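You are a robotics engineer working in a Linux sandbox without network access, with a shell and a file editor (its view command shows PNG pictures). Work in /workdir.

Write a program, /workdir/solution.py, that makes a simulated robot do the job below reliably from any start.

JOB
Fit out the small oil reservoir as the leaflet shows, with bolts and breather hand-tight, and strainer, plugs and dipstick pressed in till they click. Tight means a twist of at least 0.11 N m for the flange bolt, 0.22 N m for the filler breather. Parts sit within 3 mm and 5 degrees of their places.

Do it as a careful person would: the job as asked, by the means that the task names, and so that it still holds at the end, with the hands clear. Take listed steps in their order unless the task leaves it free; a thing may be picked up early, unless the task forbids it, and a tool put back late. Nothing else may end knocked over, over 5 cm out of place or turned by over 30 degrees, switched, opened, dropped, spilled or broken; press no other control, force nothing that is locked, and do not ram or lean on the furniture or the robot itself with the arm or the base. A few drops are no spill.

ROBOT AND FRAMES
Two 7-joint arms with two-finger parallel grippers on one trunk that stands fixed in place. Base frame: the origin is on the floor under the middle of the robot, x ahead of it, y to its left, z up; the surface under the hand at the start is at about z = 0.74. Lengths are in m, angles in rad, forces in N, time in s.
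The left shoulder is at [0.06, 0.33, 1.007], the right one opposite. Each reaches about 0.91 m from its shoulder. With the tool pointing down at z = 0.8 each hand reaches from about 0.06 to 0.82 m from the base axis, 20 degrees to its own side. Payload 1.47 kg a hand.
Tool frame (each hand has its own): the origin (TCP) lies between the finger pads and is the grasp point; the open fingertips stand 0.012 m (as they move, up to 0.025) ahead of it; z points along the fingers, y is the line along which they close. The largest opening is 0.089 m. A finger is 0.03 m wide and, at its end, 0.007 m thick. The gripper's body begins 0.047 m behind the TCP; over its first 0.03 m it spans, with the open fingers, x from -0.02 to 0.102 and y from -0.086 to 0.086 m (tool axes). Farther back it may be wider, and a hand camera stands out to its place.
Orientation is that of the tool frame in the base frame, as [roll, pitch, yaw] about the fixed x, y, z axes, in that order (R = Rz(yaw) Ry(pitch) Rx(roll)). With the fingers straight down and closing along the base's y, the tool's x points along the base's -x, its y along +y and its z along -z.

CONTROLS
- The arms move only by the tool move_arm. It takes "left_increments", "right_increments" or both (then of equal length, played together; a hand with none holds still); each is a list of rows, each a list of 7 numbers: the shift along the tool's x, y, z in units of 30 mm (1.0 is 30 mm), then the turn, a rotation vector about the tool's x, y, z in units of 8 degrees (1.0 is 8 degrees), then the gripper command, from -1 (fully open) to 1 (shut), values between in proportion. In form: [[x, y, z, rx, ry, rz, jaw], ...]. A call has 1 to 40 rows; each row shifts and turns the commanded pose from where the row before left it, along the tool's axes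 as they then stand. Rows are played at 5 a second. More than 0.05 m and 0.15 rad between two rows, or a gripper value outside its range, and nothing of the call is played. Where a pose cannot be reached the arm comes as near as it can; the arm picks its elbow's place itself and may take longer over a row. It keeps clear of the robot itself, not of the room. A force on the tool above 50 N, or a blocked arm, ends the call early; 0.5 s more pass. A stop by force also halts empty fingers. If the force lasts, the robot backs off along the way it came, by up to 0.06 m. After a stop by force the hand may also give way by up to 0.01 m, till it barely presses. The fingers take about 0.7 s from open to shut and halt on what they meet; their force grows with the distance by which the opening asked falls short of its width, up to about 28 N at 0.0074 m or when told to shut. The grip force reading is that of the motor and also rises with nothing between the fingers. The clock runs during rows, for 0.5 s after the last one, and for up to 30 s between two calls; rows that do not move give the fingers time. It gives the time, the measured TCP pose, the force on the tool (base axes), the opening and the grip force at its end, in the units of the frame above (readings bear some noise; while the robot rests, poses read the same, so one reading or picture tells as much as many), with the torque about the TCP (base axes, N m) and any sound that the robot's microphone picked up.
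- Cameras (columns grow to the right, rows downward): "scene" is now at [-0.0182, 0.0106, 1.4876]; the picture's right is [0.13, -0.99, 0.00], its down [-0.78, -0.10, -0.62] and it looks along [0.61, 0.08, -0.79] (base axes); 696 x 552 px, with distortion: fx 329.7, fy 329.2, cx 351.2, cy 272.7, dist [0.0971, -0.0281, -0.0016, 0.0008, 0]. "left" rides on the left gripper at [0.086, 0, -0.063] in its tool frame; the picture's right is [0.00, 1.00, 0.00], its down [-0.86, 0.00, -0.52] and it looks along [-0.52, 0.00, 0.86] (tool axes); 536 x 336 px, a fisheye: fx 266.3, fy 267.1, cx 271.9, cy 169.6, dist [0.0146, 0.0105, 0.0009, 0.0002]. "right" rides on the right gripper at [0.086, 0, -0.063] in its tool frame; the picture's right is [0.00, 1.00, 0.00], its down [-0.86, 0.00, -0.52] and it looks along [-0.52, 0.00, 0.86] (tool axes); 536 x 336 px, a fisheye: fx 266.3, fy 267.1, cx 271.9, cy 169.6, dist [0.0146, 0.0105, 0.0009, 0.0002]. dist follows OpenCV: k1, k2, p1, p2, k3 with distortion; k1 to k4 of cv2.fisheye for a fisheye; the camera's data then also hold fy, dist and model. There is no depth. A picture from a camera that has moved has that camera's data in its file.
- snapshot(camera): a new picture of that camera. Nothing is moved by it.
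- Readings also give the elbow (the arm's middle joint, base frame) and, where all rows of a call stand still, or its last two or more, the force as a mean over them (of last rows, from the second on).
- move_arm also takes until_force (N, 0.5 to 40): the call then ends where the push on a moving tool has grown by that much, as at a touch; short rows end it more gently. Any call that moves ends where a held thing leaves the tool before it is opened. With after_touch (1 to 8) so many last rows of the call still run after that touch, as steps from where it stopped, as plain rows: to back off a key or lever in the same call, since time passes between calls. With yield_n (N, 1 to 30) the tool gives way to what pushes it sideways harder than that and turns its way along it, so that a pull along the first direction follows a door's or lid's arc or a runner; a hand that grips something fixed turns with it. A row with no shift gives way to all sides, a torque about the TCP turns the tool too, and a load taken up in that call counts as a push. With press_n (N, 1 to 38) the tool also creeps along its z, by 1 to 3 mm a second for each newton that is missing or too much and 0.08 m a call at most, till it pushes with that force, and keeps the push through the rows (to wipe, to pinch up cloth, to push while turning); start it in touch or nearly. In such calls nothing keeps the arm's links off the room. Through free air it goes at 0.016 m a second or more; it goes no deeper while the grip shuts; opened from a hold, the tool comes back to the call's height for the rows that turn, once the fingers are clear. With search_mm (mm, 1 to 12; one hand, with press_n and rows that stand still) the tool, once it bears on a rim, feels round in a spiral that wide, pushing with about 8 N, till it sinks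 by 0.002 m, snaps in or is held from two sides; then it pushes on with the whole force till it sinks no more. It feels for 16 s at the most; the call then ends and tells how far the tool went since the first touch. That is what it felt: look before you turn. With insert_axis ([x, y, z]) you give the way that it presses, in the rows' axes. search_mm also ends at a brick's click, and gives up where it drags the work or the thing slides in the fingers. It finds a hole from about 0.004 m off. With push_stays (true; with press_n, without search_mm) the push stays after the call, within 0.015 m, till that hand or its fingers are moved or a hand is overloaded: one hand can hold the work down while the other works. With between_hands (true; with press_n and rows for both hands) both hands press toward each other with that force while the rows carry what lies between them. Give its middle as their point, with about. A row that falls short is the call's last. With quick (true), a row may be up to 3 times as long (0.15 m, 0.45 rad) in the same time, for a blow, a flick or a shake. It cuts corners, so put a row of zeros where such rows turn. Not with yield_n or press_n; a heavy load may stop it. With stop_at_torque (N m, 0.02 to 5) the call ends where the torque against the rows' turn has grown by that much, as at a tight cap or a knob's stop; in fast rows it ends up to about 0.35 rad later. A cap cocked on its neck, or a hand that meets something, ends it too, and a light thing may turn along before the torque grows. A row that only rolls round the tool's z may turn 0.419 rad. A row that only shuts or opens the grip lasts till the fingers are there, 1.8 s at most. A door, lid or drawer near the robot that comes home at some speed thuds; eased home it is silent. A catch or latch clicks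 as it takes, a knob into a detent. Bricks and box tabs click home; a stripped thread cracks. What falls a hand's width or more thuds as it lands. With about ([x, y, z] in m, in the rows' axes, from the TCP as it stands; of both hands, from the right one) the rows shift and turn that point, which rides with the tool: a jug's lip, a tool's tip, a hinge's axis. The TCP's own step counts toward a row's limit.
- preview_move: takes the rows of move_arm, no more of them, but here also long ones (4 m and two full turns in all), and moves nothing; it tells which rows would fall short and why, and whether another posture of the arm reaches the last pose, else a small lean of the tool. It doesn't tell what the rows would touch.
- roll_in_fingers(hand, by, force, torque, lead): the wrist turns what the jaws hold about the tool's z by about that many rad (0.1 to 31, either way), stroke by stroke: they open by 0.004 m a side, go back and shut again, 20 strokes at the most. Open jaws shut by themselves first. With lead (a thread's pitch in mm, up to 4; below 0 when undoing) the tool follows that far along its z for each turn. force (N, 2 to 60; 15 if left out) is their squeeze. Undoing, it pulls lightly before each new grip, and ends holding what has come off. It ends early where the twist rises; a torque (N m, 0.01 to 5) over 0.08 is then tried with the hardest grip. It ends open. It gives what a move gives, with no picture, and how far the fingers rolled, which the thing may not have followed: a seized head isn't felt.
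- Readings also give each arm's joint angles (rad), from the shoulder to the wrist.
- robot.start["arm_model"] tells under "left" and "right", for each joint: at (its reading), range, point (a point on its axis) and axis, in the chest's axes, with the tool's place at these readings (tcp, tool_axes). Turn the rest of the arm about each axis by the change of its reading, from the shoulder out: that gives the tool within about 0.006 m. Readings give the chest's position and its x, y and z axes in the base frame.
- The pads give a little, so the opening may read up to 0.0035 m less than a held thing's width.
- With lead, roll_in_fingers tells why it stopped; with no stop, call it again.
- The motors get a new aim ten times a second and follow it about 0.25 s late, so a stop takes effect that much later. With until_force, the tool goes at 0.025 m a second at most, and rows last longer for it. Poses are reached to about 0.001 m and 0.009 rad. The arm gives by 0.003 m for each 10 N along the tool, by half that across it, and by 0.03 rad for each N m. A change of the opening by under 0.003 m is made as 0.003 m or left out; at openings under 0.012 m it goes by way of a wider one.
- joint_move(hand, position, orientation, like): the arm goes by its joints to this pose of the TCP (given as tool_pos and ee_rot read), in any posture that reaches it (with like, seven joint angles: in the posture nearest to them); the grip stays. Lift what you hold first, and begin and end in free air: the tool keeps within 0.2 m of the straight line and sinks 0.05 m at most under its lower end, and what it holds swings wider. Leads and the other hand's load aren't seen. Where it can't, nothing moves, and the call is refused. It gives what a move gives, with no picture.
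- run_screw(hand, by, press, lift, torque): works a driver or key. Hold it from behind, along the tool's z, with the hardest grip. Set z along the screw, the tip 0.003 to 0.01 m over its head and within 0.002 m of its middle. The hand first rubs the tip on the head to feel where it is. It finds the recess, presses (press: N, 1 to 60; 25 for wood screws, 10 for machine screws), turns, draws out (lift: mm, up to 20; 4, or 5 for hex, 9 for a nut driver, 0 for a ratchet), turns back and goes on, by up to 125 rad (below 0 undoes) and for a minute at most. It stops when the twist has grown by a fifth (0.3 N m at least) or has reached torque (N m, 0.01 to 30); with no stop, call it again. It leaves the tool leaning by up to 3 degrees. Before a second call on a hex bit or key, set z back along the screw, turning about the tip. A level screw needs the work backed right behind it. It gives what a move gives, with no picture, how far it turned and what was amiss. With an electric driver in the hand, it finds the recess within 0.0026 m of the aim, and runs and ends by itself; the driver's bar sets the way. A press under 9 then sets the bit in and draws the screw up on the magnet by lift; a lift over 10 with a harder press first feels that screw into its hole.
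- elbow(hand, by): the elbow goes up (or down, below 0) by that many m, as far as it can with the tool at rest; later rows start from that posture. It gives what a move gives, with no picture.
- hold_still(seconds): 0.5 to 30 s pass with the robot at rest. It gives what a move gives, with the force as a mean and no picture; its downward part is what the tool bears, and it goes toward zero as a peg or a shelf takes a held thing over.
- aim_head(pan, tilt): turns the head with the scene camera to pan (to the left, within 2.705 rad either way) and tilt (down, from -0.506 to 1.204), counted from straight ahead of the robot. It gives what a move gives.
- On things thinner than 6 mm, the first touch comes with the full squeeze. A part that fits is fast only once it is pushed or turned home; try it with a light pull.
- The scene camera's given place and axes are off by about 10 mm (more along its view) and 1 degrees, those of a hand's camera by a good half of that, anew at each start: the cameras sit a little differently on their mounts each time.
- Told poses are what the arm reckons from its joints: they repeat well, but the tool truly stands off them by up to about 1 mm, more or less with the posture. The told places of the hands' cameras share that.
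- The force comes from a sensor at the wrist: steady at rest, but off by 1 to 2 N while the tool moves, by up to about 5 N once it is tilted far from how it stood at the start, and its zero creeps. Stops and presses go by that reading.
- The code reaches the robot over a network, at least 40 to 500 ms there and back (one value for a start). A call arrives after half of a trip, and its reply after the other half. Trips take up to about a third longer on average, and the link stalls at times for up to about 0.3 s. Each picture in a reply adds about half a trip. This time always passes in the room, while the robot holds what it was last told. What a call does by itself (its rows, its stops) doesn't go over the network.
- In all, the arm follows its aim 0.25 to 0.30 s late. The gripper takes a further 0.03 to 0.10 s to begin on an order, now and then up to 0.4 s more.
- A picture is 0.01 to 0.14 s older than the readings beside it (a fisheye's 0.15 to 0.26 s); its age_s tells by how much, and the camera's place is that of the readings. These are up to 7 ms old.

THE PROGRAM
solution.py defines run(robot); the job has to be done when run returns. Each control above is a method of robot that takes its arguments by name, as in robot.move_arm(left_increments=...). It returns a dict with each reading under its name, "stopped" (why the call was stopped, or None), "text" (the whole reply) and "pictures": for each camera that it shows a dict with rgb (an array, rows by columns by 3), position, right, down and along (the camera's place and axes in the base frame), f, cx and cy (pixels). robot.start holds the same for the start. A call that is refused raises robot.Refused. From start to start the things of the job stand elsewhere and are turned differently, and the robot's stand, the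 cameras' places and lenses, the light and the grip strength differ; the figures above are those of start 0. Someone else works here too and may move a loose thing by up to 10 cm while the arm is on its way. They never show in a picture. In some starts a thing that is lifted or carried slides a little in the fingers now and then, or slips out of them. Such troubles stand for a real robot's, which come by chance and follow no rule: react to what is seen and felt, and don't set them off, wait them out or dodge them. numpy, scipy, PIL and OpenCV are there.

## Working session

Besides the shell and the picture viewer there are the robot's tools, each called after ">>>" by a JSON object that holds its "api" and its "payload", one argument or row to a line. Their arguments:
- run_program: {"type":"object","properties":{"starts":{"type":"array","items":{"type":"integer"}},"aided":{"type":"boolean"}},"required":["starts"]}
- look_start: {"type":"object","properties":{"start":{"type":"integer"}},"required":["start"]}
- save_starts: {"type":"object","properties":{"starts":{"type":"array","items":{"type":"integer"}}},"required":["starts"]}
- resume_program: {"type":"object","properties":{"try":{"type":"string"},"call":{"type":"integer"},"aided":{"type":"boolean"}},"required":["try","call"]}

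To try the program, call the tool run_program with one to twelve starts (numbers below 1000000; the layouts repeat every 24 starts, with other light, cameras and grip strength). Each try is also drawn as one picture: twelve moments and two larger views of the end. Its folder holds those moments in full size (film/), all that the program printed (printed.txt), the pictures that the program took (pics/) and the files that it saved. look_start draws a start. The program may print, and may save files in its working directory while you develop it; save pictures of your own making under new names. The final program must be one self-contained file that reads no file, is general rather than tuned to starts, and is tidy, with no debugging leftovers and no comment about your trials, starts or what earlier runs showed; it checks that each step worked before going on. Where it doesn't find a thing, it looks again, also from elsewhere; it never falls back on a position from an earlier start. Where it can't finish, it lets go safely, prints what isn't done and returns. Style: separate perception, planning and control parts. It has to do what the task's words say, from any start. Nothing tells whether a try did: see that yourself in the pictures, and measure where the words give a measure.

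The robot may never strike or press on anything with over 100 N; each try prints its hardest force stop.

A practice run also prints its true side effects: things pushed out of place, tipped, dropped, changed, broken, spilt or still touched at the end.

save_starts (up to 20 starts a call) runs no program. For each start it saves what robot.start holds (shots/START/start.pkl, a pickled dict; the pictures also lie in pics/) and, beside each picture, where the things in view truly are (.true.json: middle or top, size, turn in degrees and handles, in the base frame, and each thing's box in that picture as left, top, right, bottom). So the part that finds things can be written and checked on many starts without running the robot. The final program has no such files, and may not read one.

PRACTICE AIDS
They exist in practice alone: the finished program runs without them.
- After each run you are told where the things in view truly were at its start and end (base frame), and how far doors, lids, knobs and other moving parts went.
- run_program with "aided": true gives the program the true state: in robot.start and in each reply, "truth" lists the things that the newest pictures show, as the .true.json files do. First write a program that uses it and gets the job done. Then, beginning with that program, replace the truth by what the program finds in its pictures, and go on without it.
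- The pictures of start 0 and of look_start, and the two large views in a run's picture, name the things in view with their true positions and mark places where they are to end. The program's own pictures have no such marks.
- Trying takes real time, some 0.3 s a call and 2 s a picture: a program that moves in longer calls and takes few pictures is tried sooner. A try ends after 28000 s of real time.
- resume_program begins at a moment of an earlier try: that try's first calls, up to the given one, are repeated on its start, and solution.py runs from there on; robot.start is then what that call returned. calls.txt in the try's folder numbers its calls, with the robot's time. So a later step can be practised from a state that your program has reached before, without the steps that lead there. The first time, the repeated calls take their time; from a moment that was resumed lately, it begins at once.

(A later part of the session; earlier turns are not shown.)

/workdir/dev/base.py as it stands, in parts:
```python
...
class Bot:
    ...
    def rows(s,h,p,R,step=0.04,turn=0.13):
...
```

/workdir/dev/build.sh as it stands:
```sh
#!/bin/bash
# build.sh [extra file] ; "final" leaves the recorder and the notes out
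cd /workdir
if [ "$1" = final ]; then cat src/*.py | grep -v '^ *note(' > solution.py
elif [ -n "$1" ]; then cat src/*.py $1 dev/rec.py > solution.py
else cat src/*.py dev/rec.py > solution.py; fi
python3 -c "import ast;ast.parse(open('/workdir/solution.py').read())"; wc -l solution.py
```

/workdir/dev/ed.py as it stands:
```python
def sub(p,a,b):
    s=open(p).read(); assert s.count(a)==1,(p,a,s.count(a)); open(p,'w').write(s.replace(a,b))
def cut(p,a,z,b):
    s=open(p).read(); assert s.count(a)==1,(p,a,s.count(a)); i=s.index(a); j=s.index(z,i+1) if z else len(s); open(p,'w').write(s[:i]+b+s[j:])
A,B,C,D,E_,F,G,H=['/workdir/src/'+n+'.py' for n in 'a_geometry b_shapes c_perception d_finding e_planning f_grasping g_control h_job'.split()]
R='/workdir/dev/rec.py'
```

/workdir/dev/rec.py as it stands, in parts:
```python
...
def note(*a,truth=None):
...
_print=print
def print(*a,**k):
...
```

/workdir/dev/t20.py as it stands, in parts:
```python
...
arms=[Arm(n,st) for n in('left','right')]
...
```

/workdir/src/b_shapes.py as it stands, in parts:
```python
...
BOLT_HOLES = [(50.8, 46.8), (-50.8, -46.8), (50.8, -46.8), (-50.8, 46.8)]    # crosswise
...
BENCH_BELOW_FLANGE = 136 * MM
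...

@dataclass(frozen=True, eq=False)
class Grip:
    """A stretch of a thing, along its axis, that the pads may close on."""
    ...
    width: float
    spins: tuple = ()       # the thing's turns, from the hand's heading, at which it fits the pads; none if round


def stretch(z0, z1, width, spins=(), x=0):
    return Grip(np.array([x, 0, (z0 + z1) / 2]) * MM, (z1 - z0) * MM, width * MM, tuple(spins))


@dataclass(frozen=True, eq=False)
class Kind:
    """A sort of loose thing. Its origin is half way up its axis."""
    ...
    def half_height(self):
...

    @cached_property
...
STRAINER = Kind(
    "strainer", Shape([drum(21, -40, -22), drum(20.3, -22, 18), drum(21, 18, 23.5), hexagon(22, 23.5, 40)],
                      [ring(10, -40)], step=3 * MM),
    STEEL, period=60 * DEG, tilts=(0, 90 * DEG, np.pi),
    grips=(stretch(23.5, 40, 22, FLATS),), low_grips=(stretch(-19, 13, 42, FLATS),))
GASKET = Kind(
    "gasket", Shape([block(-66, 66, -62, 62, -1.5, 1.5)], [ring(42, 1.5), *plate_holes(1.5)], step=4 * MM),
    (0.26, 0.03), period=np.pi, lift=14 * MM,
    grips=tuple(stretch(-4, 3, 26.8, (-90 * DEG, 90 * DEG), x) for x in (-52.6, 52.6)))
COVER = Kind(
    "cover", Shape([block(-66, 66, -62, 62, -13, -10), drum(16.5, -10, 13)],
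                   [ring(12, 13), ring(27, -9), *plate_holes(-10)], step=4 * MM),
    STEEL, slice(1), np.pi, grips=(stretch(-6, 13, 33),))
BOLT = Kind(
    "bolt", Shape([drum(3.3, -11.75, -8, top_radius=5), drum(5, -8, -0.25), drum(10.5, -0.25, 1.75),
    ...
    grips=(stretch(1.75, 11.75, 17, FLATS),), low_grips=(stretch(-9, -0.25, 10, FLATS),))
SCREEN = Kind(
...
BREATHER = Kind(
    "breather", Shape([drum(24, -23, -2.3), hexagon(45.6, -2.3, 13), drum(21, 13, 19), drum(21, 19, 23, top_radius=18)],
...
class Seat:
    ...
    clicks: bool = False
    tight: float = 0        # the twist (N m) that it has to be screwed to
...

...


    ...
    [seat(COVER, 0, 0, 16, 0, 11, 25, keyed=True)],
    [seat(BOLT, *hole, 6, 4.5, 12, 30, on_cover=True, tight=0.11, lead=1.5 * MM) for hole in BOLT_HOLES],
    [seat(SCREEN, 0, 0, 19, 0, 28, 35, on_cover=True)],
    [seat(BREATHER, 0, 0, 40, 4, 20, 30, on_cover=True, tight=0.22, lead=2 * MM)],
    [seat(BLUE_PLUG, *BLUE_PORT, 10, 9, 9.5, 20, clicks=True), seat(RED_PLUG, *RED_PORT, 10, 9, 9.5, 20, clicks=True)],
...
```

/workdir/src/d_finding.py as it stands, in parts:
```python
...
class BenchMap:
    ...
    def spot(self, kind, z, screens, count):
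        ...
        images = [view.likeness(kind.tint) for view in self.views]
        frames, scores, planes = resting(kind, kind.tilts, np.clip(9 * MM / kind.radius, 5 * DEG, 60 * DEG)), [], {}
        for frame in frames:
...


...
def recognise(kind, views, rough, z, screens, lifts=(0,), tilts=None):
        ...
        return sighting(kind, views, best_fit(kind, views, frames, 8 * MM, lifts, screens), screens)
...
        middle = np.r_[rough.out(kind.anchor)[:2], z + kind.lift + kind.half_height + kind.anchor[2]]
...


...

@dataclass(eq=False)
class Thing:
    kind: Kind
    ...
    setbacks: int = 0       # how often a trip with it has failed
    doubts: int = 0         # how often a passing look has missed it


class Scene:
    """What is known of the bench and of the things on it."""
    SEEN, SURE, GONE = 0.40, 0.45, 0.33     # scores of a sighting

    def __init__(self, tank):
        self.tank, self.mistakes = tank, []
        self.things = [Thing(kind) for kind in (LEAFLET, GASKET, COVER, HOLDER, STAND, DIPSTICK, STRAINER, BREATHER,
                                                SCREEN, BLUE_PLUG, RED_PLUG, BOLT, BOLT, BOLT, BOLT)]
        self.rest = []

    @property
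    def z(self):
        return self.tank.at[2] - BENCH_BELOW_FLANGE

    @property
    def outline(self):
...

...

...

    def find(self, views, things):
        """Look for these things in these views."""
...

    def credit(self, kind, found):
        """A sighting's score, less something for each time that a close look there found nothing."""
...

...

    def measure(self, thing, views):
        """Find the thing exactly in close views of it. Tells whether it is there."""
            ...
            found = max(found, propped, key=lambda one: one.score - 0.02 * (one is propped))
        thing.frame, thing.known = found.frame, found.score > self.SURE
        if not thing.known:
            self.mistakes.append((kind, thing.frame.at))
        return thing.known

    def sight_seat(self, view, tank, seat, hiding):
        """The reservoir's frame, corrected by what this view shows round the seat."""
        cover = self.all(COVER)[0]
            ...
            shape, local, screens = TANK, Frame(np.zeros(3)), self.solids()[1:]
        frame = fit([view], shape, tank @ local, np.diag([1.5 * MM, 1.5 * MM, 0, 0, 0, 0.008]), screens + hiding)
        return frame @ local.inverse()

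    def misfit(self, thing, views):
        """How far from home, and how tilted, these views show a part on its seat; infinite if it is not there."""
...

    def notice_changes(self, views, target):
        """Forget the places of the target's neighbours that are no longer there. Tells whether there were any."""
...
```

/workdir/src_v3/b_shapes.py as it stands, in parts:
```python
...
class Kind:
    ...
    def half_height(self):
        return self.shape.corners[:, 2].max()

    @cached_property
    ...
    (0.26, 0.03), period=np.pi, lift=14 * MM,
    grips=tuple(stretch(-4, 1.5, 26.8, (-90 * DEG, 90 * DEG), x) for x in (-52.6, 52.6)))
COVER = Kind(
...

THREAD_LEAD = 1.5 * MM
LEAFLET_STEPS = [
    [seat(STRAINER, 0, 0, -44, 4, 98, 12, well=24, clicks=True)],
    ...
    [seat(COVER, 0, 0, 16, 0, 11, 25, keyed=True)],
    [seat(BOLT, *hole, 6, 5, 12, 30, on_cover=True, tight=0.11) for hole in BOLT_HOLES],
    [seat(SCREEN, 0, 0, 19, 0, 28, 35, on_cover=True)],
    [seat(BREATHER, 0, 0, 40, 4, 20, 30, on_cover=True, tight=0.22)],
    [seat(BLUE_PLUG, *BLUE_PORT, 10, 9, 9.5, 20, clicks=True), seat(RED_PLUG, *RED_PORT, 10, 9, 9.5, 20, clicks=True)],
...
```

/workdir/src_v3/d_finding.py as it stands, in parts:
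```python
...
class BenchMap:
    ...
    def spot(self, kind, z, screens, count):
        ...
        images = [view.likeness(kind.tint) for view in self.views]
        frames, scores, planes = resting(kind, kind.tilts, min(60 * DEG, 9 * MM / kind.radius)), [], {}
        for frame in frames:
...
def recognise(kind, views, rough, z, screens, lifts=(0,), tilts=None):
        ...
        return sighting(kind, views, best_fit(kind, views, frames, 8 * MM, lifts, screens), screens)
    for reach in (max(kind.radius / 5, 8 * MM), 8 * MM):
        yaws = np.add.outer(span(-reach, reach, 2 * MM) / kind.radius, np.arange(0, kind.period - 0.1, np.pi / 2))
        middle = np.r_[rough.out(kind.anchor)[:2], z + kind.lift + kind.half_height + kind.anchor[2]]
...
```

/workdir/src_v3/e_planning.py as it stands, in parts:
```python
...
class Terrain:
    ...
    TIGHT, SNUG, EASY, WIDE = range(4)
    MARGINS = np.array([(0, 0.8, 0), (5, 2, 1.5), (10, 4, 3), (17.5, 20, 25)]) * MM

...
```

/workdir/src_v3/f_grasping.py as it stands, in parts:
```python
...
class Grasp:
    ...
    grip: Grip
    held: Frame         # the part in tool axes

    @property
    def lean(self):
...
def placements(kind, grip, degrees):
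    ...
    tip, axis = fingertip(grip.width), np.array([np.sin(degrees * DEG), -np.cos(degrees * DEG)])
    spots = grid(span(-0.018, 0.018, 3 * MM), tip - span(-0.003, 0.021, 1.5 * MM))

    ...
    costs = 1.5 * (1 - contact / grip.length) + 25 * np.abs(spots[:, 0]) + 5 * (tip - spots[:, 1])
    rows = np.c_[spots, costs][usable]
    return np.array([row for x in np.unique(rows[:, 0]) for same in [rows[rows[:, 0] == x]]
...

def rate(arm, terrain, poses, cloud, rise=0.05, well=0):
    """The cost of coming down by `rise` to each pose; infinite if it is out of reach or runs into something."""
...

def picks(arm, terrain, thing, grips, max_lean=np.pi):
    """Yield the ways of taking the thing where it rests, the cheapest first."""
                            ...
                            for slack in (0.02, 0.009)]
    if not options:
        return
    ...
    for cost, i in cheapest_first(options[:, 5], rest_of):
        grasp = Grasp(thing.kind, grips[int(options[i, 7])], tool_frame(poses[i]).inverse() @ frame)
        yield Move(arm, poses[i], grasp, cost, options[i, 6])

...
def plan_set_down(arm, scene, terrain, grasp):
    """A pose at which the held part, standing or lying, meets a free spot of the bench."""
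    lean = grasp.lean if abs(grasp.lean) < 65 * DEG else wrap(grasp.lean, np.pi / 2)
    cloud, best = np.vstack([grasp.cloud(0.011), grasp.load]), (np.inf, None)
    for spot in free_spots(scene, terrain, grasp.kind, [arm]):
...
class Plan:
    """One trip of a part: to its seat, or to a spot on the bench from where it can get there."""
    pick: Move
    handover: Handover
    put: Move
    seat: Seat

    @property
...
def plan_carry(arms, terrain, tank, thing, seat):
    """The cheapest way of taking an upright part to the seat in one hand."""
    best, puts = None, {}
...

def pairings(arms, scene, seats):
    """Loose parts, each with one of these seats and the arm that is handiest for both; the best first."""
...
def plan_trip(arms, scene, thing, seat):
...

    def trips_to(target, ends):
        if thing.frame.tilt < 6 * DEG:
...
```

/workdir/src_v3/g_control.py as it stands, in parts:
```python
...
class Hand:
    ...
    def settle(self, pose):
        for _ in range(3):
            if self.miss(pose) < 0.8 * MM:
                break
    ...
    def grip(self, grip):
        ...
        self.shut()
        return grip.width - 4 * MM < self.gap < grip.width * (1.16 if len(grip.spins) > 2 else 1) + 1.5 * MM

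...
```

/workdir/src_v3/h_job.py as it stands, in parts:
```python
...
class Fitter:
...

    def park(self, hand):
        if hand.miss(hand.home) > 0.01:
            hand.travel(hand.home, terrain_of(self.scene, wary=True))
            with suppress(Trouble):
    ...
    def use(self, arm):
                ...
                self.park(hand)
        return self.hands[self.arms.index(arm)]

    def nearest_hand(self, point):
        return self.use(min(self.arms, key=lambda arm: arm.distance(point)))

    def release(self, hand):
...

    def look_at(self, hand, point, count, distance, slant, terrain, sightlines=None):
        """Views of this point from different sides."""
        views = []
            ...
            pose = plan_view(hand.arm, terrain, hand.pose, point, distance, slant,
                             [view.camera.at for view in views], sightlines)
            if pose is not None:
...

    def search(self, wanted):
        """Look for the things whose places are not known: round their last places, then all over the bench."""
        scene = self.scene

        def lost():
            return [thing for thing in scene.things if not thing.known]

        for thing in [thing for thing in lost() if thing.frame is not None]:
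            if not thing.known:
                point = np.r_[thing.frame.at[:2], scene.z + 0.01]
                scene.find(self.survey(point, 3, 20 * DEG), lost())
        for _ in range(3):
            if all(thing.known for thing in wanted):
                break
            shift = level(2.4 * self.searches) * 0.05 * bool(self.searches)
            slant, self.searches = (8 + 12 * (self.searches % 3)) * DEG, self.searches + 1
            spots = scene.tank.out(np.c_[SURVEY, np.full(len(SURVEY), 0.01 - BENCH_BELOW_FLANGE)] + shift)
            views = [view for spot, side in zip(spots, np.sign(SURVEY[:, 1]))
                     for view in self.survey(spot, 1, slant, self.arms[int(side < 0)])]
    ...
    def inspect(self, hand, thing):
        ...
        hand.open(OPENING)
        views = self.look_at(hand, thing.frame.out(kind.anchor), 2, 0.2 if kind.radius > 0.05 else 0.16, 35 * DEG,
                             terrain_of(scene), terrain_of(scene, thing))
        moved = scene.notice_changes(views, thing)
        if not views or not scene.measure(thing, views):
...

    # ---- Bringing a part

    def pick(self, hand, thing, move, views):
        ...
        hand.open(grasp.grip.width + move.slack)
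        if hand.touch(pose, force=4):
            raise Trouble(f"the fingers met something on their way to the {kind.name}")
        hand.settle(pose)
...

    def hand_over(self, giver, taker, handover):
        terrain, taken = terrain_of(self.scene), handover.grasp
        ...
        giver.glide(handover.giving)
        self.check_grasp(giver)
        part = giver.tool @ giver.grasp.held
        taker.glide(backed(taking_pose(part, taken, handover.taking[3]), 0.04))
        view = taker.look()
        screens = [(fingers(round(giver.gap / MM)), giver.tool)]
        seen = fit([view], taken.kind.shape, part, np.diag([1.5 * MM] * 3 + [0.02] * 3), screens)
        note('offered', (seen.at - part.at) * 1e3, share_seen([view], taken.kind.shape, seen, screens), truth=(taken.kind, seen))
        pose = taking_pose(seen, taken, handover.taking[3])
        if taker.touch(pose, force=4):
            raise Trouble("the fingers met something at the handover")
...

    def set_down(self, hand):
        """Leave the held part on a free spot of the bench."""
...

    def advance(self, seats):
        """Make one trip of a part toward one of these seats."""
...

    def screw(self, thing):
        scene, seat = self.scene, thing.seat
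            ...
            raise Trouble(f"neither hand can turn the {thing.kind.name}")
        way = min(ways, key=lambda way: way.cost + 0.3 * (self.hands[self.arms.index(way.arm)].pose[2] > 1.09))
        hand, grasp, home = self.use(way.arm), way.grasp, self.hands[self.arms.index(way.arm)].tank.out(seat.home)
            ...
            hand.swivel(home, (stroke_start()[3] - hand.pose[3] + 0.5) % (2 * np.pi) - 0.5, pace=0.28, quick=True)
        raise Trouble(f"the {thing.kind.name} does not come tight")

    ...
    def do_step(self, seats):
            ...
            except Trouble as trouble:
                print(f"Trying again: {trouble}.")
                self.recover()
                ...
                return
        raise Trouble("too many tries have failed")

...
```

```bash
cd /workdir; rm -rf src_v3; cp -r src src_v3; cat > tmp/p1.py <<'EOF'
exec(open('dev/ed.py').read())
# ---- shapes
sub(B,'''        return self.shape.corners[:, 2].max()
''','''        return -self.shape.corners[:, 2].min()
''')
sub(B,'stretch(-4, 1.5, 26.8,','stretch(-4, 3, 26.8,')
cut(B,'SCREEN = Kind(','BREATHER = Kind(','''SCREEN = Kind(
    "screen", Shape([drum(10.3, -18, 10), drum(15.2, 10, 17)], [ring(10, 17)]),
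    (0.6, -0.41), tilts=(0, 79 * DEG, np.pi), grips=(stretch(10, 17, 30.4),), low_grips=(stretch(-18, 6, 20.6),))
''')
sub(B,'''    tight: float = 0        # the twist (N m) that it has to be screwed to

    @property
    def thread(self):
        """The turn that screws it home."""
        return 2 * np.pi * self.bears / THREAD_LEAD
''','''    tight: float = 0        # the twist (N m) that it has to be screwed to
    lead: float = 0         # of its thread, for each turn

    def height(self, turned):
        """How high the part stands once it has been screwed in by this angle."""
        return self.bears - self.lead * turned / (2 * np.pi)
''')
sub(B,'THREAD_LEAD = 1.5 * MM\n','')
sub(B,'seat(BOLT, *hole, 6, 5, 12, 30, on_cover=True, tight=0.11)','seat(BOLT, *hole, 6, 4.5, 12, 30, on_cover=True, tight=0.11, lead=1.5 * MM)')
sub(B,'on_cover=True, tight=0.22)','on_cover=True, tight=0.22, lead=2 * MM)')

# ---- finding
sub(D,'min(60 * DEG, 9 * MM / kind.radius))','np.clip(9 * MM / kind.radius, 5 * DEG, 60 * DEG))')
sub(D,'for reach in (max(kind.radius / 5, 8 * MM), 8 * MM):\n        yaws = np.add.outer(span(-reach, reach, 2 * MM) / kind.radius,',
      'for reach in np.maximum(kind.radius * np.array([1 / 4, 1 / 8, 0])[kind.radius < 0.1:], 8 * MM):\n        yaws = np.add.outer(span(-reach, reach, max(2 * MM, reach / 10)) / kind.radius,')
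EOF
python3 tmp/p1.py; grep -n "for reach in np.max" -A8 src/d_finding.py; cat dev/t24.py | head -30
```

```text
144:    for reach in np.maximum(kind.radius * np.array([1 / 4, 1 / 8, 0])[kind.radius < 0.1:], 8 * MM):
145-        yaws = np.add.outer(span(-reach, reach, max(2 * MM, reach / 10)) / kind.radius, np.arange(0, kind.period - 0.1, np.pi / 2))
146-        middle = np.r_[rough.out(kind.anchor)[:2], z + kind.lift + kind.half_height + kind.anchor[2]]
147-        frames = [Frame(middle, about_z(rough.yaw + yaw)) @ Frame(-kind.anchor) for yaw in yaws.ravel()]
148-        rough = best_fit(kind, views, frames or [rough], reach, lifts, screens)
149-    return sighting(kind, views, rough, screens)
150-
151-
152-def fit_in_hand(kind, view, held, screens):
exec(open('dev/lib.py').read())
def survey(run):
    L=pickle.load(open(run+'/log.pkl','rb'))
    k=next(i for i,d in enumerate(L) if d.get('things'))
    V=[mkview(d,d.get('mount',np.zeros(6))) for d in L[:k]]
    for v,d in zip(V,L): v.d=d; v.bench_tint=d.get('bench_tint',(0,0))
    T={}
    for v in V:
        for t in v.d['truth'] or []:
            n=NAMES.get(t['name'])
            if n and not any(k_[0]==n and np.linalg.norm(np.array(k_[1])-t['centre'])<.005 for k_ in T): T[n,tuple(t['centre'])]=t
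    tank=V[-1].d['tank']
    return V[-8:],Frame(tank[0],about_z(tank[1])),T,V
if __name__=='__main__':
    run=sys.argv[1]
    V,tank,T,A=survey(run); sc=Scene(tank); sc.find(V,sc.things)
    print(tank.at,sc.outline,[v.bench_tint for v in V[::4]]); print(list(T))
    ims=[]
    for v in V:
        im=draw(v,[(t.kind.shape,t.frame) for t in sc.things if t.known],scale=1.5)
        rim=sample_lines(sc.outline,np.roll(sc.outline,-1,0),.005)[0]
        for u in v.project(rim): cv2.circle(im,tuple(np.round(u*1.5).astype(int)),1,(255,0,0),-1)
        ims.append(im)
    cv2.imwrite('/workdir/tmp/a.png',np.vstack([np.hstack(ims[i:i+2]) for i in (0,2,4,6)])[...,::-1])
```

```bash
cd /workdir; cat > tmp/p2.py <<'EOF'
exec(open('dev/ed.py').read())
sub(B,'''    spins: tuple = ()       # the thing's turns, from the hand's heading, at which it fits the pads; none if round
''','''    spins: tuple = ()       # the thing's turns, from the hand's heading, at which it fits the pads; none if round
    give: float = 4 * MM    # by how much the jaws may shut beyond its width

    @property
    def widest(self):
        """Its width across the corners, if it is a hexagon."""
        return self.width * (1.155 if len(self.spins) == 6 else 1)
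''')
sub(G,'return grip.width - 4 * MM < self.gap < grip.width * (1.16 if len(grip.spins) > 2 else 1) + 1.5 * MM','return grip.width - grip.give < self.gap < grip.widest + 1.5 * MM')
sub(G,'''    @property
    def cloud(self):''','''    @property
    def parked(self):
        return self.miss(self.home) < 0.01

    @property
    def cloud(self):''')
sub(E_,'(0, 0.8, 0), (5','(0, 0.8, -1), (5')

# ---- finding
sub(D,'''    for reach in np.maximum(kind.radius * np.array([1 / 4, 1 / 8, 0])[kind.radius < 0.1:], 8 * MM):
        yaws = np.add.outer(span(-reach, reach, max(2 * MM, reach / 10)) / kind.radius, np.arange(0, kind.period - 0.1, np.pi / 2))
''','''    wide = [kind.radius / 4, kind.radius / 8] if kind.radius > 0.1 else [max(kind.radius / 5, 8 * MM)]
    for reach in (*wide, 8 * MM):
        yaws = np.add.outer(span(-reach, reach, max(2 * MM, reach / 10)) / kind.radius,
                            np.arange(0, kind.period - 0.1, np.pi / 2))
''')
sub(D,'''@dataclass(eq=False)
class Thing:''','''def fit_offered(kind, views, frame, screens):
    """Where a part that one hand offers to the other is, as both cameras show it, and the share of its edges seen."""
    shifts = grid(*[span(-3 * MM, 3 * MM, 0.75 * MM)] * 2, span(-8 * MM, 3 * MM, 0.75 * MM))
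    frame = search(views, kind.shape, [frame], shifts, screens)[1]
    frame = fit(views, kind.shape, frame, np.diag([1 * MM] * 3 + [0.03] * 3), screens)
    return frame, share_seen(views, kind.shape, frame, screens)


@dataclass(eq=False)
class Thing:''')
sub(D,'''    doubts: int = 0 ''','''    failed: tuple = ()      # the headings with which the fingers did not get hold of it
    doubts: int = 0 ''')
cut(D,'''    SEEN, SURE, GONE =''','''    @property
    def z(self):''','''    SEEN, SURE, GONE = 0.40, 0.45, 0.33     # scores of a sighting
    # The order of looking: large things first. Kinds that look alike vie for the same spots.
    TIERS = [(LEAFLET,), (GASKET,), (COVER,), (HOLDER,), (STAND,), (DIPSTICK,), (STRAINER, BREATHER),
             (SCREEN, BLUE_PLUG, RED_PLUG), (BOLT,)]

    def __init__(self, tank):
        self.tank = tank
        self.things = [Thing(kind) for tier in self.TIERS for kind in tier
                       for _ in range(len(BOLT_HOLES) if kind is BOLT else 1)]
        self.rest = []          # the shape and frame of the gasket's rest
        self.mistakes = []      # kinds and places at which a close look found nothing

''')
cut(D,'''    def find(self, views, things):''','''    def credit(''','''    def lost(self, *kinds):
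        return [thing for thing in self.things if not thing.known and (not kinds or thing.kind in kinds)]

    def find(self, views):
        """Look for the lost things in these views."""
        chart = BenchMap(views, self.outline)
        for tier in self.TIERS:
            seen = [(kind, found) for kind in tier if self.lost(kind) for found in self.candidates(kind, chart)]
            for kind, found in sorted(seen, key=lambda pair: -self.credit(*pair)):
                taken = any(other.known and np.linalg.norm(other.frame.at - found.frame.at) < 1.5 * kind.radius
                            for other in self.things if other.kind in tier)
                if self.lost(kind) and not taken and self.credit(kind, found) > self.SEEN:
                    self.record(self.lost(kind)[0], found.frame)

    def candidates(self, kind, chart):
        screens = self.solids()
        spots = chart.spot(kind, self.z, screens, len(self.lost(kind)) + 2)
        if kind is DIPSTICK:
            spots += [stand.frame for stand in self.all(STAND) if stand.known]
        return [recognise(kind, views, spot, self.z, screens) for spot in spots
                if (views := best_views(kind, chart.views, spot, screens, 3))]

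''')
sub(D,'''    def measure(self, thing, views):''','''    def distrust(self, thing):
        thing.known = False
        self.mistakes.append((thing.kind, thing.frame.at))

    def measure(self, thing, views):''')
sub(D,'''        thing.frame, thing.known = found.frame, found.score > self.SURE
        if not thing.known:
            self.mistakes.append((kind, thing.frame.at))
''','''        note('measured', kind.name, found.colour, found.edges)
        thing.frame = found.frame
        if found.score < self.SURE:
            self.distrust(thing)
''')
sub(D,'''    def sight_seat(self, view, tank, seat, hiding):
        """The reservoir's frame, corrected by what this view shows round the seat."""''','''    def sight_seat(self, views, tank, seat, hiding=()):
        """The reservoir's frame, corrected by what these views show round the seat."""''')
sub(D,'fit([view], shape, tank @ local, np.diag([1.5 * MM, 1.5 * MM, 0, 0, 0, 0.008]), screens + hiding)','fit(views, shape, tank @ local, np.diag([1.5 * MM, 1.5 * MM, 0, 0, 0, 0.008]), [*screens, *hiding])')
cut(D,'''    def misfit(self, thing, views):''','''    def notice_changes(''','''    def find_on_seat(self, thing, seat, views, tank):
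        """Tells whether these views show the part sitting on this seat, and if so, takes note of how."""
        kind, screens = thing.kind, self.solids(thing)
        spins = span(0, kind.period, 10 * DEG)[:-1] if kind.period and not seat.keyed else [0]
        frames = [tank @ Frame(seat.home, about_z(spin)) for spin in spins]
        shifts = grid(*[span(-1 * MM, 1 * MM, 1 * MM)] * 2, span(-1 * MM, seat.bears + 2 * MM, 1 * MM))
        frame = search(views, kind.shape, frames, shifts, screens)[1]
        frame = fit(views, kind.shape, frame, np.diag([0.5 * MM, 0.5 * MM, 1 * MM, 0, 0, 0.03]), screens)
        found, off = sighting(kind, views, frame, screens), tank.into(frame.at) - seat.home
        note('on seat', kind.name, found.colour, found.edges, off * 1e3, truth=(kind, frame))
        if found.edges < 0.3 or found.colour < 0.3 or np.hypot(*off[:2]) > 3 * MM or off[2] > seat.bears + 3 * MM:
            return False
        self.record(thing, Frame(tank.out(seat.home), frame.axes))
        return True

''')

# ---- grasping
sub(F,'''    held: Frame         # the part in tool axes
''','''    held: Frame             # the part in tool axes
    first_lean: float = 0   # of the hand as it took the part
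''')
sub(F,'span(-0.018, 0.018, 3 * MM), tip - span(-0.003, 0.021, 1.5 * MM))','span(-0.018, 0.018, 1 * MM), tip - span(-0.003, 0.021, 0.5 * MM))')
cut(F,'''    rows = np.c_[spots, costs][usable]''','''def rate(''','''    rows, chosen = np.c_[spots, costs][usable], []
    columns = np.round(rows[:, 0] / (3 * MM))
    for column in np.unique(columns):
        same = rows[columns == column]
        same = same[np.argsort(same[:, 2])]
        depths = np.unique(same[same[:, 1] >= same[0, 1], 1])       # from the best one to the shallowest
        chosen += [same[same[:, 1] == z][0] for z in np.unique(depths[np.linspace(0, len(depths) - 1, 4).astype(int)])]
    return np.reshape(chosen, (-1, 3))


''')
cut(F,'''def picks(arm''','''    if not options:''','''def attitudes(frame, grip):
    """The headings from which a resting thing can be gripped, each with the thing's tilt toward it
    and the angle by which the pads miss its flats."""
    if np.sin(frame.tilt) > 0.1:
        return [(bearing(frame.axis), frame.tilt, 0), (bearing(frame.axis) + np.pi, -frame.tilt, 0)]
    if not grip.spins:
        return [(heading, frame.tilt, 0) for heading in HEADINGS]
    misses = np.array([0, -12, 12, -24, 24]) * DEG if grip.widest > grip.width else [0]
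    return [(frame.yaw - spin + miss, frame.tilt, abs(miss)) for spin in grip.spins for miss in misses]


def bad_luck(thing, heading):
    """The cost of trying a heading again that has failed."""
    return sum(abs(wrap(heading - failed)) < 20 * DEG for failed in thing.failed)


def picks(arm, terrain, thing, grips, max_lean=np.inf):
    """Yield the ways of taking the thing where it rests, the cheapest first.

    `max_lean` bounds the lean that the hand will need to hold it upright.
    """
    frame, options = thing.frame, []
    for index, grip in enumerate(grips):
        for heading, tilt, miss in attitudes(frame, grip):
            toll, extra = (0.5 + miss, grip.widest - grip.width) if miss else (0, 0)
            toll += bad_luck(thing, heading)
            options += [(x, 0, z, heading, lean * DEG, toll + cost + abs(lean) * DEG + 0.4 * (slack < 0.02), slack + extra, index)
                        for lean in LEANS if abs(lean * DEG + tilt) <= max_lean
                        for x, z, cost in placements(thing.kind, grip, round(lean + tilt / DEG)) for slack in (0.02, 0.009)]
''')
sub(F,'tool_frame(poses[i]).inverse() @ frame)\n','tool_frame(poses[i]).inverse() @ frame, poses[i, 4])\n')
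sub(F,'''    """A pose at which the held part, standing or lying, meets a free spot of the bench."""
    lean = grasp.lean if abs(grasp.lean) < 65 * DEG else wrap(grasp.lean, np.pi / 2)
''','''    """A pose at which the held part meets a free spot of the bench: upright, or else as it was taken."""
    lean = grasp.lean if grasp.grip in grasp.kind.grips else grasp.first_lean
''')
sub(F,'''    """One trip of a part: to its seat, or to a spot on the bench from where it can get there."""
    pick: Move
    handover: Handover
    put: Move
    seat: Seat
''','''    """One trip of a part: to its seat, or to a spot on the bench from where it can get there."""
    pick: Move
    handover: Handover = None
    put: Move = None
    seat: Seat = None
''')
sub(F,'"""The cheapest way of taking an upright part to the seat in one hand."""','"""The cheapest way of taking a part to the seat in one hand."""')
sub(F,'''def pairings(''','''def plan_shift(arms, terrain, thing):
    """The cheapest plain grab, from any side, of a part that rests awkwardly: to move it to where there is room."""
    kind, frame, moves = thing.kind, thing.frame, []
    x, depth, lean = grid(span(-0.009, 0.009, 0.009), span(0.002, 0.014, 0.003), np.array(LEANS) * DEG).T
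    for heading in HEADINGS:
        across = level(heading + np.pi / 2)
        sides = (frame.out(kind.shape.corners) - frame.out(kind.anchor)) @ across
        middle, width = frame.out(kind.anchor) + across * (sides.min() + sides.max()) / 2, np.ptp(sides)
        if width > OPENING - 0.012:
            continue
        grasp = Grasp(kind, Grip(frame.into(middle), 0, width, give=width - 3 * MM), frame)
        poses = poses_holding(np.c_[x, 0 * x, fingertip(width) - depth], middle, np.full(len(x), heading), lean)
        for arm in arms:
            costs = (rate(arm, terrain, poses, grasp.cloud(0.01)) + np.abs(lean) + 25 * np.abs(x) + 60 * (0.014 - depth)
                     + 10 * width + bad_luck(thing, heading))
            pose = poses[costs.argmin()]
            moves.append(Move(arm, pose, replace(grasp, held=tool_frame(pose).inverse() @ frame, first_lean=pose[4]),
                              costs.min(), 0.01))
    return min((Plan(move) for move in moves if np.isfinite(move.cost)), key=lambda plan: plan.pick.cost, default=None)


def pairings(''')
cut(F,'''    def trips_to(target, ends):''','''@dataclass
class Strokes:''','''    def trip_to(target, ends):
        plans = [plan_carry([put.arm for put in ends], terrain, scene.tank, thing, target)]
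        if thing.frame.tilt > 6 * DEG:
            plans += [plan_turn_over(giver, terrain, thing, put, target) for put in ends for giver in arms if giver is not put.arm]
        return min(filter(None, plans), key=lambda plan: plan.cost, default=None)

    best = trip_to(seat, puts)
    to_beat = best.pick.cost + best.put.cost - puts[0].cost - DETOUR if best else np.inf
    for arm in arms if to_beat > 0 else ():
        for spot in free_spots(scene, terrain, thing.kind, [arm, puts[0].arm]):
            put = best_put(arm, terrain, scene.tank, spot)
            plan = put and trip_to(spot, [put])
            if plan and plan.pick.cost + plan.put.cost < to_beat:
                best, to_beat = plan, plan.pick.cost + plan.put.cost
            if put:
                break
    if best is None or len(thing.failed) > 2:
        return plan_shift(arms, terrain, thing) or best
    return best


''')

# ---- job
sub(H,'''        if hand.miss(hand.home) > 0.01:
            hand.travel(''','''        if not hand.parked:
            hand.travel(''')
sub(H,'''            if hand.miss(hand.home) > 0.01:
                try:''','''            if not hand.parked:
                try:''')
sub(H,'''        return self.use(min(self.arms, key=lambda arm: arm.distance(point)))
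''','''        return self.use(min(self.hands, key=lambda hand: hand.arm.distance(point) + 0.12 * hand.parked).arm)
''')
sub(H,'''        return self.hands[self.arms.index(arm)]

''','''        return self.hand_of(arm)

''')
sub(H,'''    def park(self, hand):''','''    def hand_of(self, arm):
        return self.hands[self.arms.index(arm)]

    def park(self, hand):''')
cut(H,'''    def search(self, wanted):''','''    def survey(''','''    def search(self, wanted):
        """Look for lost things round their last places, then for the wanted ones all over the bench."""
        scene = self.scene
        for thing in scene.lost():
            if thing.frame is not None and not thing.known:
                scene.find(self.survey(np.r_[thing.frame.at[:2], scene.z + 0.01], 3, 20 * DEG))
        for last_chance in (False, False, True):
            if all(thing.known for thing in wanted):
                break
            if last_chance:
                scene.mistakes.clear()
            shift = level(2.4 * self.searches) * 0.05 * bool(self.searches)
            slant, self.searches = (8 + 12 * (self.searches % 3)) * DEG, self.searches + 1
            spots = scene.tank.out(np.c_[SURVEY, np.full(len(SURVEY), 0.01 - BENCH_BELOW_FLANGE)] + shift)
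            scene.find([view for spot, on_right in zip(spots, SURVEY[:, 1] < 0)
                        for view in self.survey(spot, 1, slant, self.arms[int(on_right != last_chance)])])

''')
sub(H,'''        views = self.look_at(hand, thing.frame.out(kind.anchor), 2, 0.2 if kind.radius > 0.05 else 0.16, 35 * DEG,
                             terrain_of(scene), terrain_of(scene, thing))
''','''        views = self.look_at(hand, thing.frame.out(kind.anchor), 2, 0.2 if kind.radius > 0.05 else 0.16,
                             (35, 22, 45)[(thing.setbacks - 1) % 3] * DEG, terrain_of(scene), terrain_of(scene, thing))
''')
sub(H,'''    # ---- Bringing a part
''','''    def find_on_seat(self, thing, seat):
        """Look whether the part sits on this seat; from two more sides before denying it."""
        scene, views = self.scene, []
        point = scene.tank.out(seat.home + seat.kind.anchor)
        hand = self.nearest_hand(point)
        hand.open(OPENING)
        for count in (1, 2):
            views += self.look_at(hand, point, count, 0.2 if seat.kind.radius > 0.05 else 0.16, 40 * DEG,
                                  terrain_of(scene, wary=not thing.known), terrain_of(scene, thing), views)
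            if views and scene.find_on_seat(thing, seat, views, hand.tank):
                return True
        return False

    # ---- Bringing a part
''')
sub(H,'def look_at(self, hand, point, count, distance, slant, terrain, sightlines=None):\n        """Views of this point from different sides."""','def look_at(self, hand, point, count, distance, slant, terrain, sightlines, earlier=()):\n        """Views of this point from different sides, also from those of the `earlier` views."""')
sub(H,'[view.camera.at for view in views], sightlines)','[view.camera.at for view in (*earlier, *views)], sightlines)')
cut(H,'''        if hand.touch(pose, force=4):
            raise Trouble(f"the fingers met something on their way to the {kind.name}")''','''    def hand_over(''','''        if hand.touch(pose, force=4) and hand.miss(pose) > 2.5 * MM:
            thing.failed += (pose[3],)
            raise Trouble(f"the fingers met something on their way to the {kind.name}")
        hand.settle(pose)
        held = hand.tool.inverse() @ thing.frame
        if not hand.grip(grasp.grip):
            thing.failed += (pose[3],)
            if hand.gap < 3 * MM:
                scene.distrust(thing)
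            raise Trouble(f"the fingers did not shut on the {kind.name} as they should")
        hand.grasp = replace(grasp, held=Frame(held.at - [0, held.out(grasp.grip.middle)[1], 0], grasp.held.axes))
        hand.thing, thing.known = thing, False

    def check_grasp(self, hand):
        """Correct the grasp by what the hand's camera shows, and return that view."""
        view, grasp = hand.look(), hand.grasp
        held, share = fit_in_hand(grasp.kind, view, grasp.held, self.scene.solids())
        note('in hand', grasp.kind.name, (held.at - grasp.held.at) * 1e3, rotvec_of(held.axes @ grasp.held.axes.T) / DEG, share, truth=(grasp.kind, view.tool @ held))
        if share < 0.2:
            raise Trouble(f"the {grasp.kind.name} has shifted in the fingers")
        hand.grasp = replace(grasp, held=held)
        return view

''')
cut(H,'''        self.check_grasp(giver)''','''        pose = taking_pose(seen''','''        part = giver.tool @ giver.grasp.held
        taker.glide(backed(taking_pose(part, taken, handover.taking[3]), 0.04))
        views = [taker.look(), giver.look()]
        seen, share = fit_offered(taken.kind, views, part, [screen for view in views for screen in view.fingers])
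        note('offered', (seen.at - part.at) * 1e3, share, truth=(taken.kind, seen))
        if share < 0.2:
            raise Trouble(f"the {taken.kind.name} has shifted in the fingers")
''')
cut(H,'''        for _ in range(3):
            view, grasp = self.check_grasp(hand), hand.grasp''','''    def set_down(''','''        for attempt in range(4):
            view, grasp = self.check_grasp(hand), hand.grasp
            tank = scene.sight_seat([view], tank, seat, [(seat.kind.shape, view.tool @ grasp.held)])
            note('seat', (tank.out(seat.home) - hand.tank.out(seat.home)) * 1e3, tank.yaw, hand.tank.yaw)
            if seat.keyed:
                heading += wrap(tank.yaw - grasp.spin - heading, np.pi)
            pose = grasp.poses(tank.out(seat.home), heading)[0]
            if self.insert(hand, seat, pose, feel=attempt > 0):
                break
            hand.glide(raised(hand.pose, max(seat.clear + 0.012 - self.height(hand, seat), 0.005)), step=0.01)
        else:
            raise Trouble(f"the {seat.kind.name} does not go in")
        note('put', (hand.pose - pose)[:3] * 1e3)
        thing = hand.let_go()
        scene.record(thing, Frame(tank.out(seat.home), about_z(heading + grasp.spin)))
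        thing.seat, thing.turned, thing.done = seat, 0, seat.clicks
        self.release(hand)

    def insert(self, hand, seat, pose, feel):
        """Lower the held part toward the pose that holds it home, feeling for the hole if told to.

        Tells whether it went in: with a click, or so that it holds against a light pull, if it is to.
        """
        hand.settle(raised(pose, seat.clear + 0.004))
        self.link.clicked = False
        hand.touch(raised(pose, seat.bears - 0.004))
        note('touch', (hand.pose - pose)[:3] * 1e3)
        entered = self.has_entered(hand, seat)
        if feel and not entered:
            hand.feel_in()
            note('felt', (hand.pose - pose)[:3] * 1e3)
            entered = self.has_entered(hand, seat)
        if not entered or not seat.clicks:
            return entered
        hand.press_home()
        return self.link.clicked or hand.touch(raised(hand.pose, 0.006))

    @staticmethod
    def height(hand, seat):
        """Of the held part over its home."""
        return (hand.tool.out(hand.grasp.held.at) - hand.tank.out(seat.home))[2]

    def has_entered(self, hand, seat):
        """Whether the held part is down in its seat. If the hand stands too high, the part may have slid in it."""
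        if self.height(hand, seat) > seat.bears + 3 * MM:
            self.check_grasp(hand)
        return self.height(hand, seat) <= seat.bears + 3 * MM

''')
cut(H,'''    def advance(self, seats):''','''    def screw(self''','''    def look_for(self, seats):
        """Look for the lost parts of these seats: first on a seat over which one was lost, then on the bench."""
        scene = self.scene
        for seat in seats:
            for thing in scene.lost(seat.kind):
                over_it = thing.frame and np.hypot(*(scene.tank.into(thing.frame.at) - seat.home)[:2]) < 0.03
                if over_it and self.find_on_seat(thing, seat) and not seat.clicks:
                    thing.seat = seat
        if lost := scene.lost(*(seat.kind for seat in seats)):
            self.search(lost)

    def advance(self, seats):
        """Make one trip of a part toward one of these seats."""
        scene = self.scene
        choices = pairings(self.arms, scene, seats)
        if not choices:
            raise Trouble(f"no {seats[0].kind.name} is in sight")
        thing, seat, arm = choices[0]
        thing.setbacks += 1
        views = self.inspect(self.use(arm), thing)
        plan = plan_trip(self.arms, scene, thing, seat)
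        if plan is None:
            scene.distrust(thing)
            raise Trouble(f"no way to take the {thing.kind.name} was found")
        note('plan', thing.kind.name, plan.pick.arm.name, plan.pick.pose[4] / DEG, plan.pick.cost, bool(plan.handover), plan.seat is seat, plan.put.cost if plan.put else 'shift', truth=(thing.kind, thing.frame))
        hand = self.use(plan.pick.arm)
        self.pick(hand, thing, plan.pick, views)
        hand.glide(raised(hand.pose, 0.1 if thing.kind is DIPSTICK else 0.04), step=0.015)
        if plan.handover:
            giver, hand = hand, self.hand_of(plan.put.arm)
            self.hand_over(giver, hand, plan.handover)
        if plan.seat is seat:
            self.put(hand, plan.put, seat)
        else:
            self.set_down(hand)
        thing.setbacks, thing.failed = 0, ()

    # ---- Making a part fast

    def finish(self, thing):
        """Make sure that a part is on its seat, and screw it in if that is to be done."""
        if not thing.turned and not self.find_on_seat(thing, thing.seat):
            thing.seat = None
            raise Trouble(f"the {thing.kind.name} does not sit on its seat")
        if thing.seat.tight:
            self.screw(thing)
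        thing.done = True

''')
cut(H,'''        way = min(ways, key=''','''        note('strokes\'''','''        way = min(ways, key=lambda way: way.cost + 0.3 * self.hand_of(way.arm).parked)
        hand, grasp = self.use(way.arm), way.grasp
        home = hand.tank.out(seat.home)
''')
sub(H,'max(seat.bears - thing.turned * THREAD_LEAD / (2 * np.pi), 0))','max(seat.height(thing.turned), 0))')
sub(H,'scene.sight_seat(hand.look(), hand.tank, seat, [])','scene.sight_seat([hand.look()], hand.tank, seat)')
cut(H,'''        while thing.turned < seat.thread + 4 * np.pi:''','''    def stroke(self''','''        while seat.height(thing.turned) > -2 * seat.lead:
            hand.settle(stroke_start())
            if self.stroke(hand, thing, grasp.grip, home, stroke_start()[3] - way.lowest):
                if seat.height(thing.turned) > 2 * MM:
                    raise Trouble(f"the {thing.kind.name} binds before it is down")
                self.release(hand)
                return
            hand.open(grasp.grip.width + 0.011)
            hand.swivel(home, (stroke_start()[3] - hand.pose[3] + 0.5) % (2 * np.pi) - 0.5, pace=0.28, quick=True)
        thing.seat = None
        raise Trouble(f"the {thing.kind.name} does not come tight")

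''')
sub(H,'''            elif hand.swivel(home, -min(end - thing.turned, 4.5), THREAD_LEAD, 0.14 if thing.turned < seat.thread - 6 else 0.07,
                             stop_at_torque=seat.tight)["stopped"]:
''','''            elif hand.swivel(home, -min(end - thing.turned, 4.5), seat.lead,
                             0.14 if seat.height(thing.turned) > seat.lead else 0.07, stop_at_torque=seat.tight)["stopped"]:
''')
cut(H,'''    def do_step(self, seats):''','''def run(robot):''','''    def waiting(self):
        return [thing for thing in self.scene.things if thing.seat and not thing.done]

    def do_step(self, seats):
        for _ in range(6 + 6 * len(seats)):
            try:
                if not self.waiting():
                    self.look_for(self.unfinished(seats))
                if not self.waiting():
                    self.advance(self.unfinished(seats))
                for thing in self.waiting():
                    self.finish(thing)
            except Trouble as trouble:
                print(f"Trying again: {trouble}.")
                self.recover()
            if not self.unfinished(seats):
                return
        raise Trouble("too many tries have failed")


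''')
sub(R,'''a=('[%d]'%REC.n,*a)
    _print(*a,**k)''','''a=('[%d]'%REC.n,*a)
    if 'file' in k or not str(a[1:2]).startswith("('Trying"): _print(*a,**k)''')
EOF
python3 tmp/p2.py; sed -i 's/sc.find(V,sc.things)/sc.find(V)/' dev/t2[348].py; grep -q "def note" dev/lib.py || echo 'def note(*a,**k): pass' >> dev/lib.py; dev/build.sh; python3 dev/lint.py; export OMP_NUM_THREADS=1; time python3 dev/t20.py
```

```text
2291 solution.py
undefined set()
unused [] {'_'} []
== 120 tank [0.6196 0.0896 0.8762]
   holder [ 0.5137 -0.257   0.7509] tilt 0 azim 0 True False 
   bolt [0.8275 0.2583 0.7537] tilt 119 azim 60 True False {'centre': [0.671, 0.137, 0.882], 'tilt': 0}
   bolt [0.6707 0.1356 0.8822] tilt 0 azim 0 True True 
   bolt [0.5679 0.0431 0.8822] tilt 0 azim 0 True True 
   bolt [ 0.7848 -0.0138  0.7518] tilt 0 azim 0 True False {'centre': [0.786, -0.014, 0.752], 'tilt': 0}
  pair [0.8275 0.2583 0.7537] [0.6702 0.0426 0.8822] left puts [np.float64(0.75), np.float64(1.25)]
    picks left 0 []
    picks right 0 []
  pair [ 0.7848 -0.0138  0.7518] [0.5689 0.1366 0.8822] left puts [np.float64(0.69), np.float64(1.0)]
    picks left 2 [(np.float64(4.75), 37), (np.float64(4.96), 37)]
    picks right 40 [(np.float64(3.0), 20), (np.float64(3.06), 20), (np.float64(3.12), 20), (np.float64(3.23), 25)]
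== 121 tank [ 0.5698 -0.06    0.8764]
   holder [ 0.5282 -0.3551  0.7512] tilt 0 azim 0 True False 
   bolt [ 0.5193 -0.0137  0.8824] tilt 0 azim 0 True True 
   bolt [ 0.6194 -0.0139  0.8824] tilt 0 azim 0 True True 
   bolt [ 0.6912 -0.1264  0.7522] tilt 0 azim 0 True False {'centre': [0.692, -0.126, 0.752], 'tilt': 0}
   bolt [ 0.6208 -0.108   0.8824] tilt 0 azim 0 True True 
  pair [ 0.6912 -0.1264  0.7522] [ 0.5193 -0.1071  0.8824] right puts [np.float64(0.68), np.float64(0.69)]
    picks left 0 []
    picks right 40 [(np.float64(3.04), -10), (np.float64(3.11), -10), (np.float64(3.17), -15), (np.float64(3.19), -10)]
== 122 tank [ 0.4697 -0.0099  0.8762]
   holder [ 0.3501 -0.3049  0.75  ] tilt 0 azim 0 True False 
   bolt [ 0.4179 -0.0577  0.8818] tilt 0 azim 0 True True 
   bolt [ 0.2727 -0.4865  0.7507] tilt 101 azim -126 True False {'centre': [0.273, -0.486, 0.751], 'tilt': 102}
   bolt [ 0.5198 -0.0566  0.8822] tilt 0 azim 0 True True 
   bolt [0.4191 0.037  0.8822] tilt 0 azim 0 True True 
  pair [ 0.2727 -0.4865  0.7507] [0.5207 0.0367 0.8822] right puts [np.float64(0.68), np.float64(0.69)]
    picks left 0 []
    picks right 40 [(np.float64(1.3), 0), (np.float64(1.31), 0), (np.float64(1.35), -5), (np.float64(1.36), 5)]
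== 125 tank [ 0.6195 -0.0591  0.8758]
   holder [ 0.4999 -0.3535  0.7506] tilt 0 azim 0 True False 
   bolt [ 0.6703 -0.1054  0.8818] tilt 0 azim 0 True True 
   bolt [ 0.5855 -0.2241  0.7517] tilt 0 azim 0 True False {'centre': [0.586, -0.225, 0.752], 'tilt': 0}
   bolt [ 0.4159 -0.1665  0.7508] tilt 102 azim 55 True False {'centre': [0.417, -0.167, 0.751], 'tilt': 102}
   bolt [ 0.5682 -0.1063  0.8818] tilt 0 azim 0 True True 
  pair [ 0.4159 -0.1665  0.7508] [ 0.6707 -0.0127  0.8818] right puts [np.float64(1.07), np.float64(0.97)]
    picks left 0 []
    picks right 0 []
  pair [ 0.5855 -0.2241  0.7517] [ 0.5691 -0.012   0.8818] right puts [np.float64(0.69), np.float64(0.68)]
    picks left 0 []
    picks right 14 [(np.float64(3.54), -15), (np.float64(3.58), -15), (np.float64(3.61), -15), (np.float64(3.68), -15)]
== 126 tank [0.5701 0.1892 0.8758]
   holder [ 0.45   -0.1053  0.7508] tilt 0 azim 0 True False 
   bolt [0.5196 0.2357 0.8818] tilt 0 azim 0 True True 
   bolt [ 0.4906 -0.2998  0.7507] tilt 104 azim -160 True False {'centre': [0.491, -0.299, 0.751], 'tilt': 102}
   bolt [0.6199 0.1432 0.8818] tilt 0 azim 0 True True 
   bolt [0.6204 0.2363 0.8818] tilt 0 azim 0 True True 
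  pair [ 0.4906 -0.2998  0.7507] [0.519  0.1428 0.8818] right puts [np.float64(0.69), np.float64(0.68)]
    picks left 0 []
    picks right 40 [(np.float64(0.92), 0), (np.float64(1.01), -5), (np.float64(1.09), 5), (np.float64(1.09), 0)]
== 127 tank [0.6197 0.0399 0.8759]
   holder [ 0.4998 -0.2544  0.7504] tilt 0 azim 0 True False 
   bolt [0.569  0.0861 0.8815] tilt 0 azim 0 True True 
   bolt [0.4697 0.0391 0.7506] tilt 102 azim -143 True False {'centre': [0.47, 0.039, 0.751], 'tilt': 102}
   bolt [ 0.6704 -0.0066  0.8815] tilt 0 azim 0 True True 
   bolt [ 0.5685 -0.007   0.8815] tilt 0 azim 0 True True 
  pair [0.4697 0.0391 0.7506] [0.6703 0.0869 0.8819] left puts [np.float64(0.69), np.float64(1.56)]
    picks left 12 [(np.float64(1.53), -15), (np.float64(1.61), -10), (np.float64(1.63), -15), (np.float64(1.73), -15)]
    picks right 0 []
real	0m21.141s
user	0m20.263s
sys	0m0.301s
```

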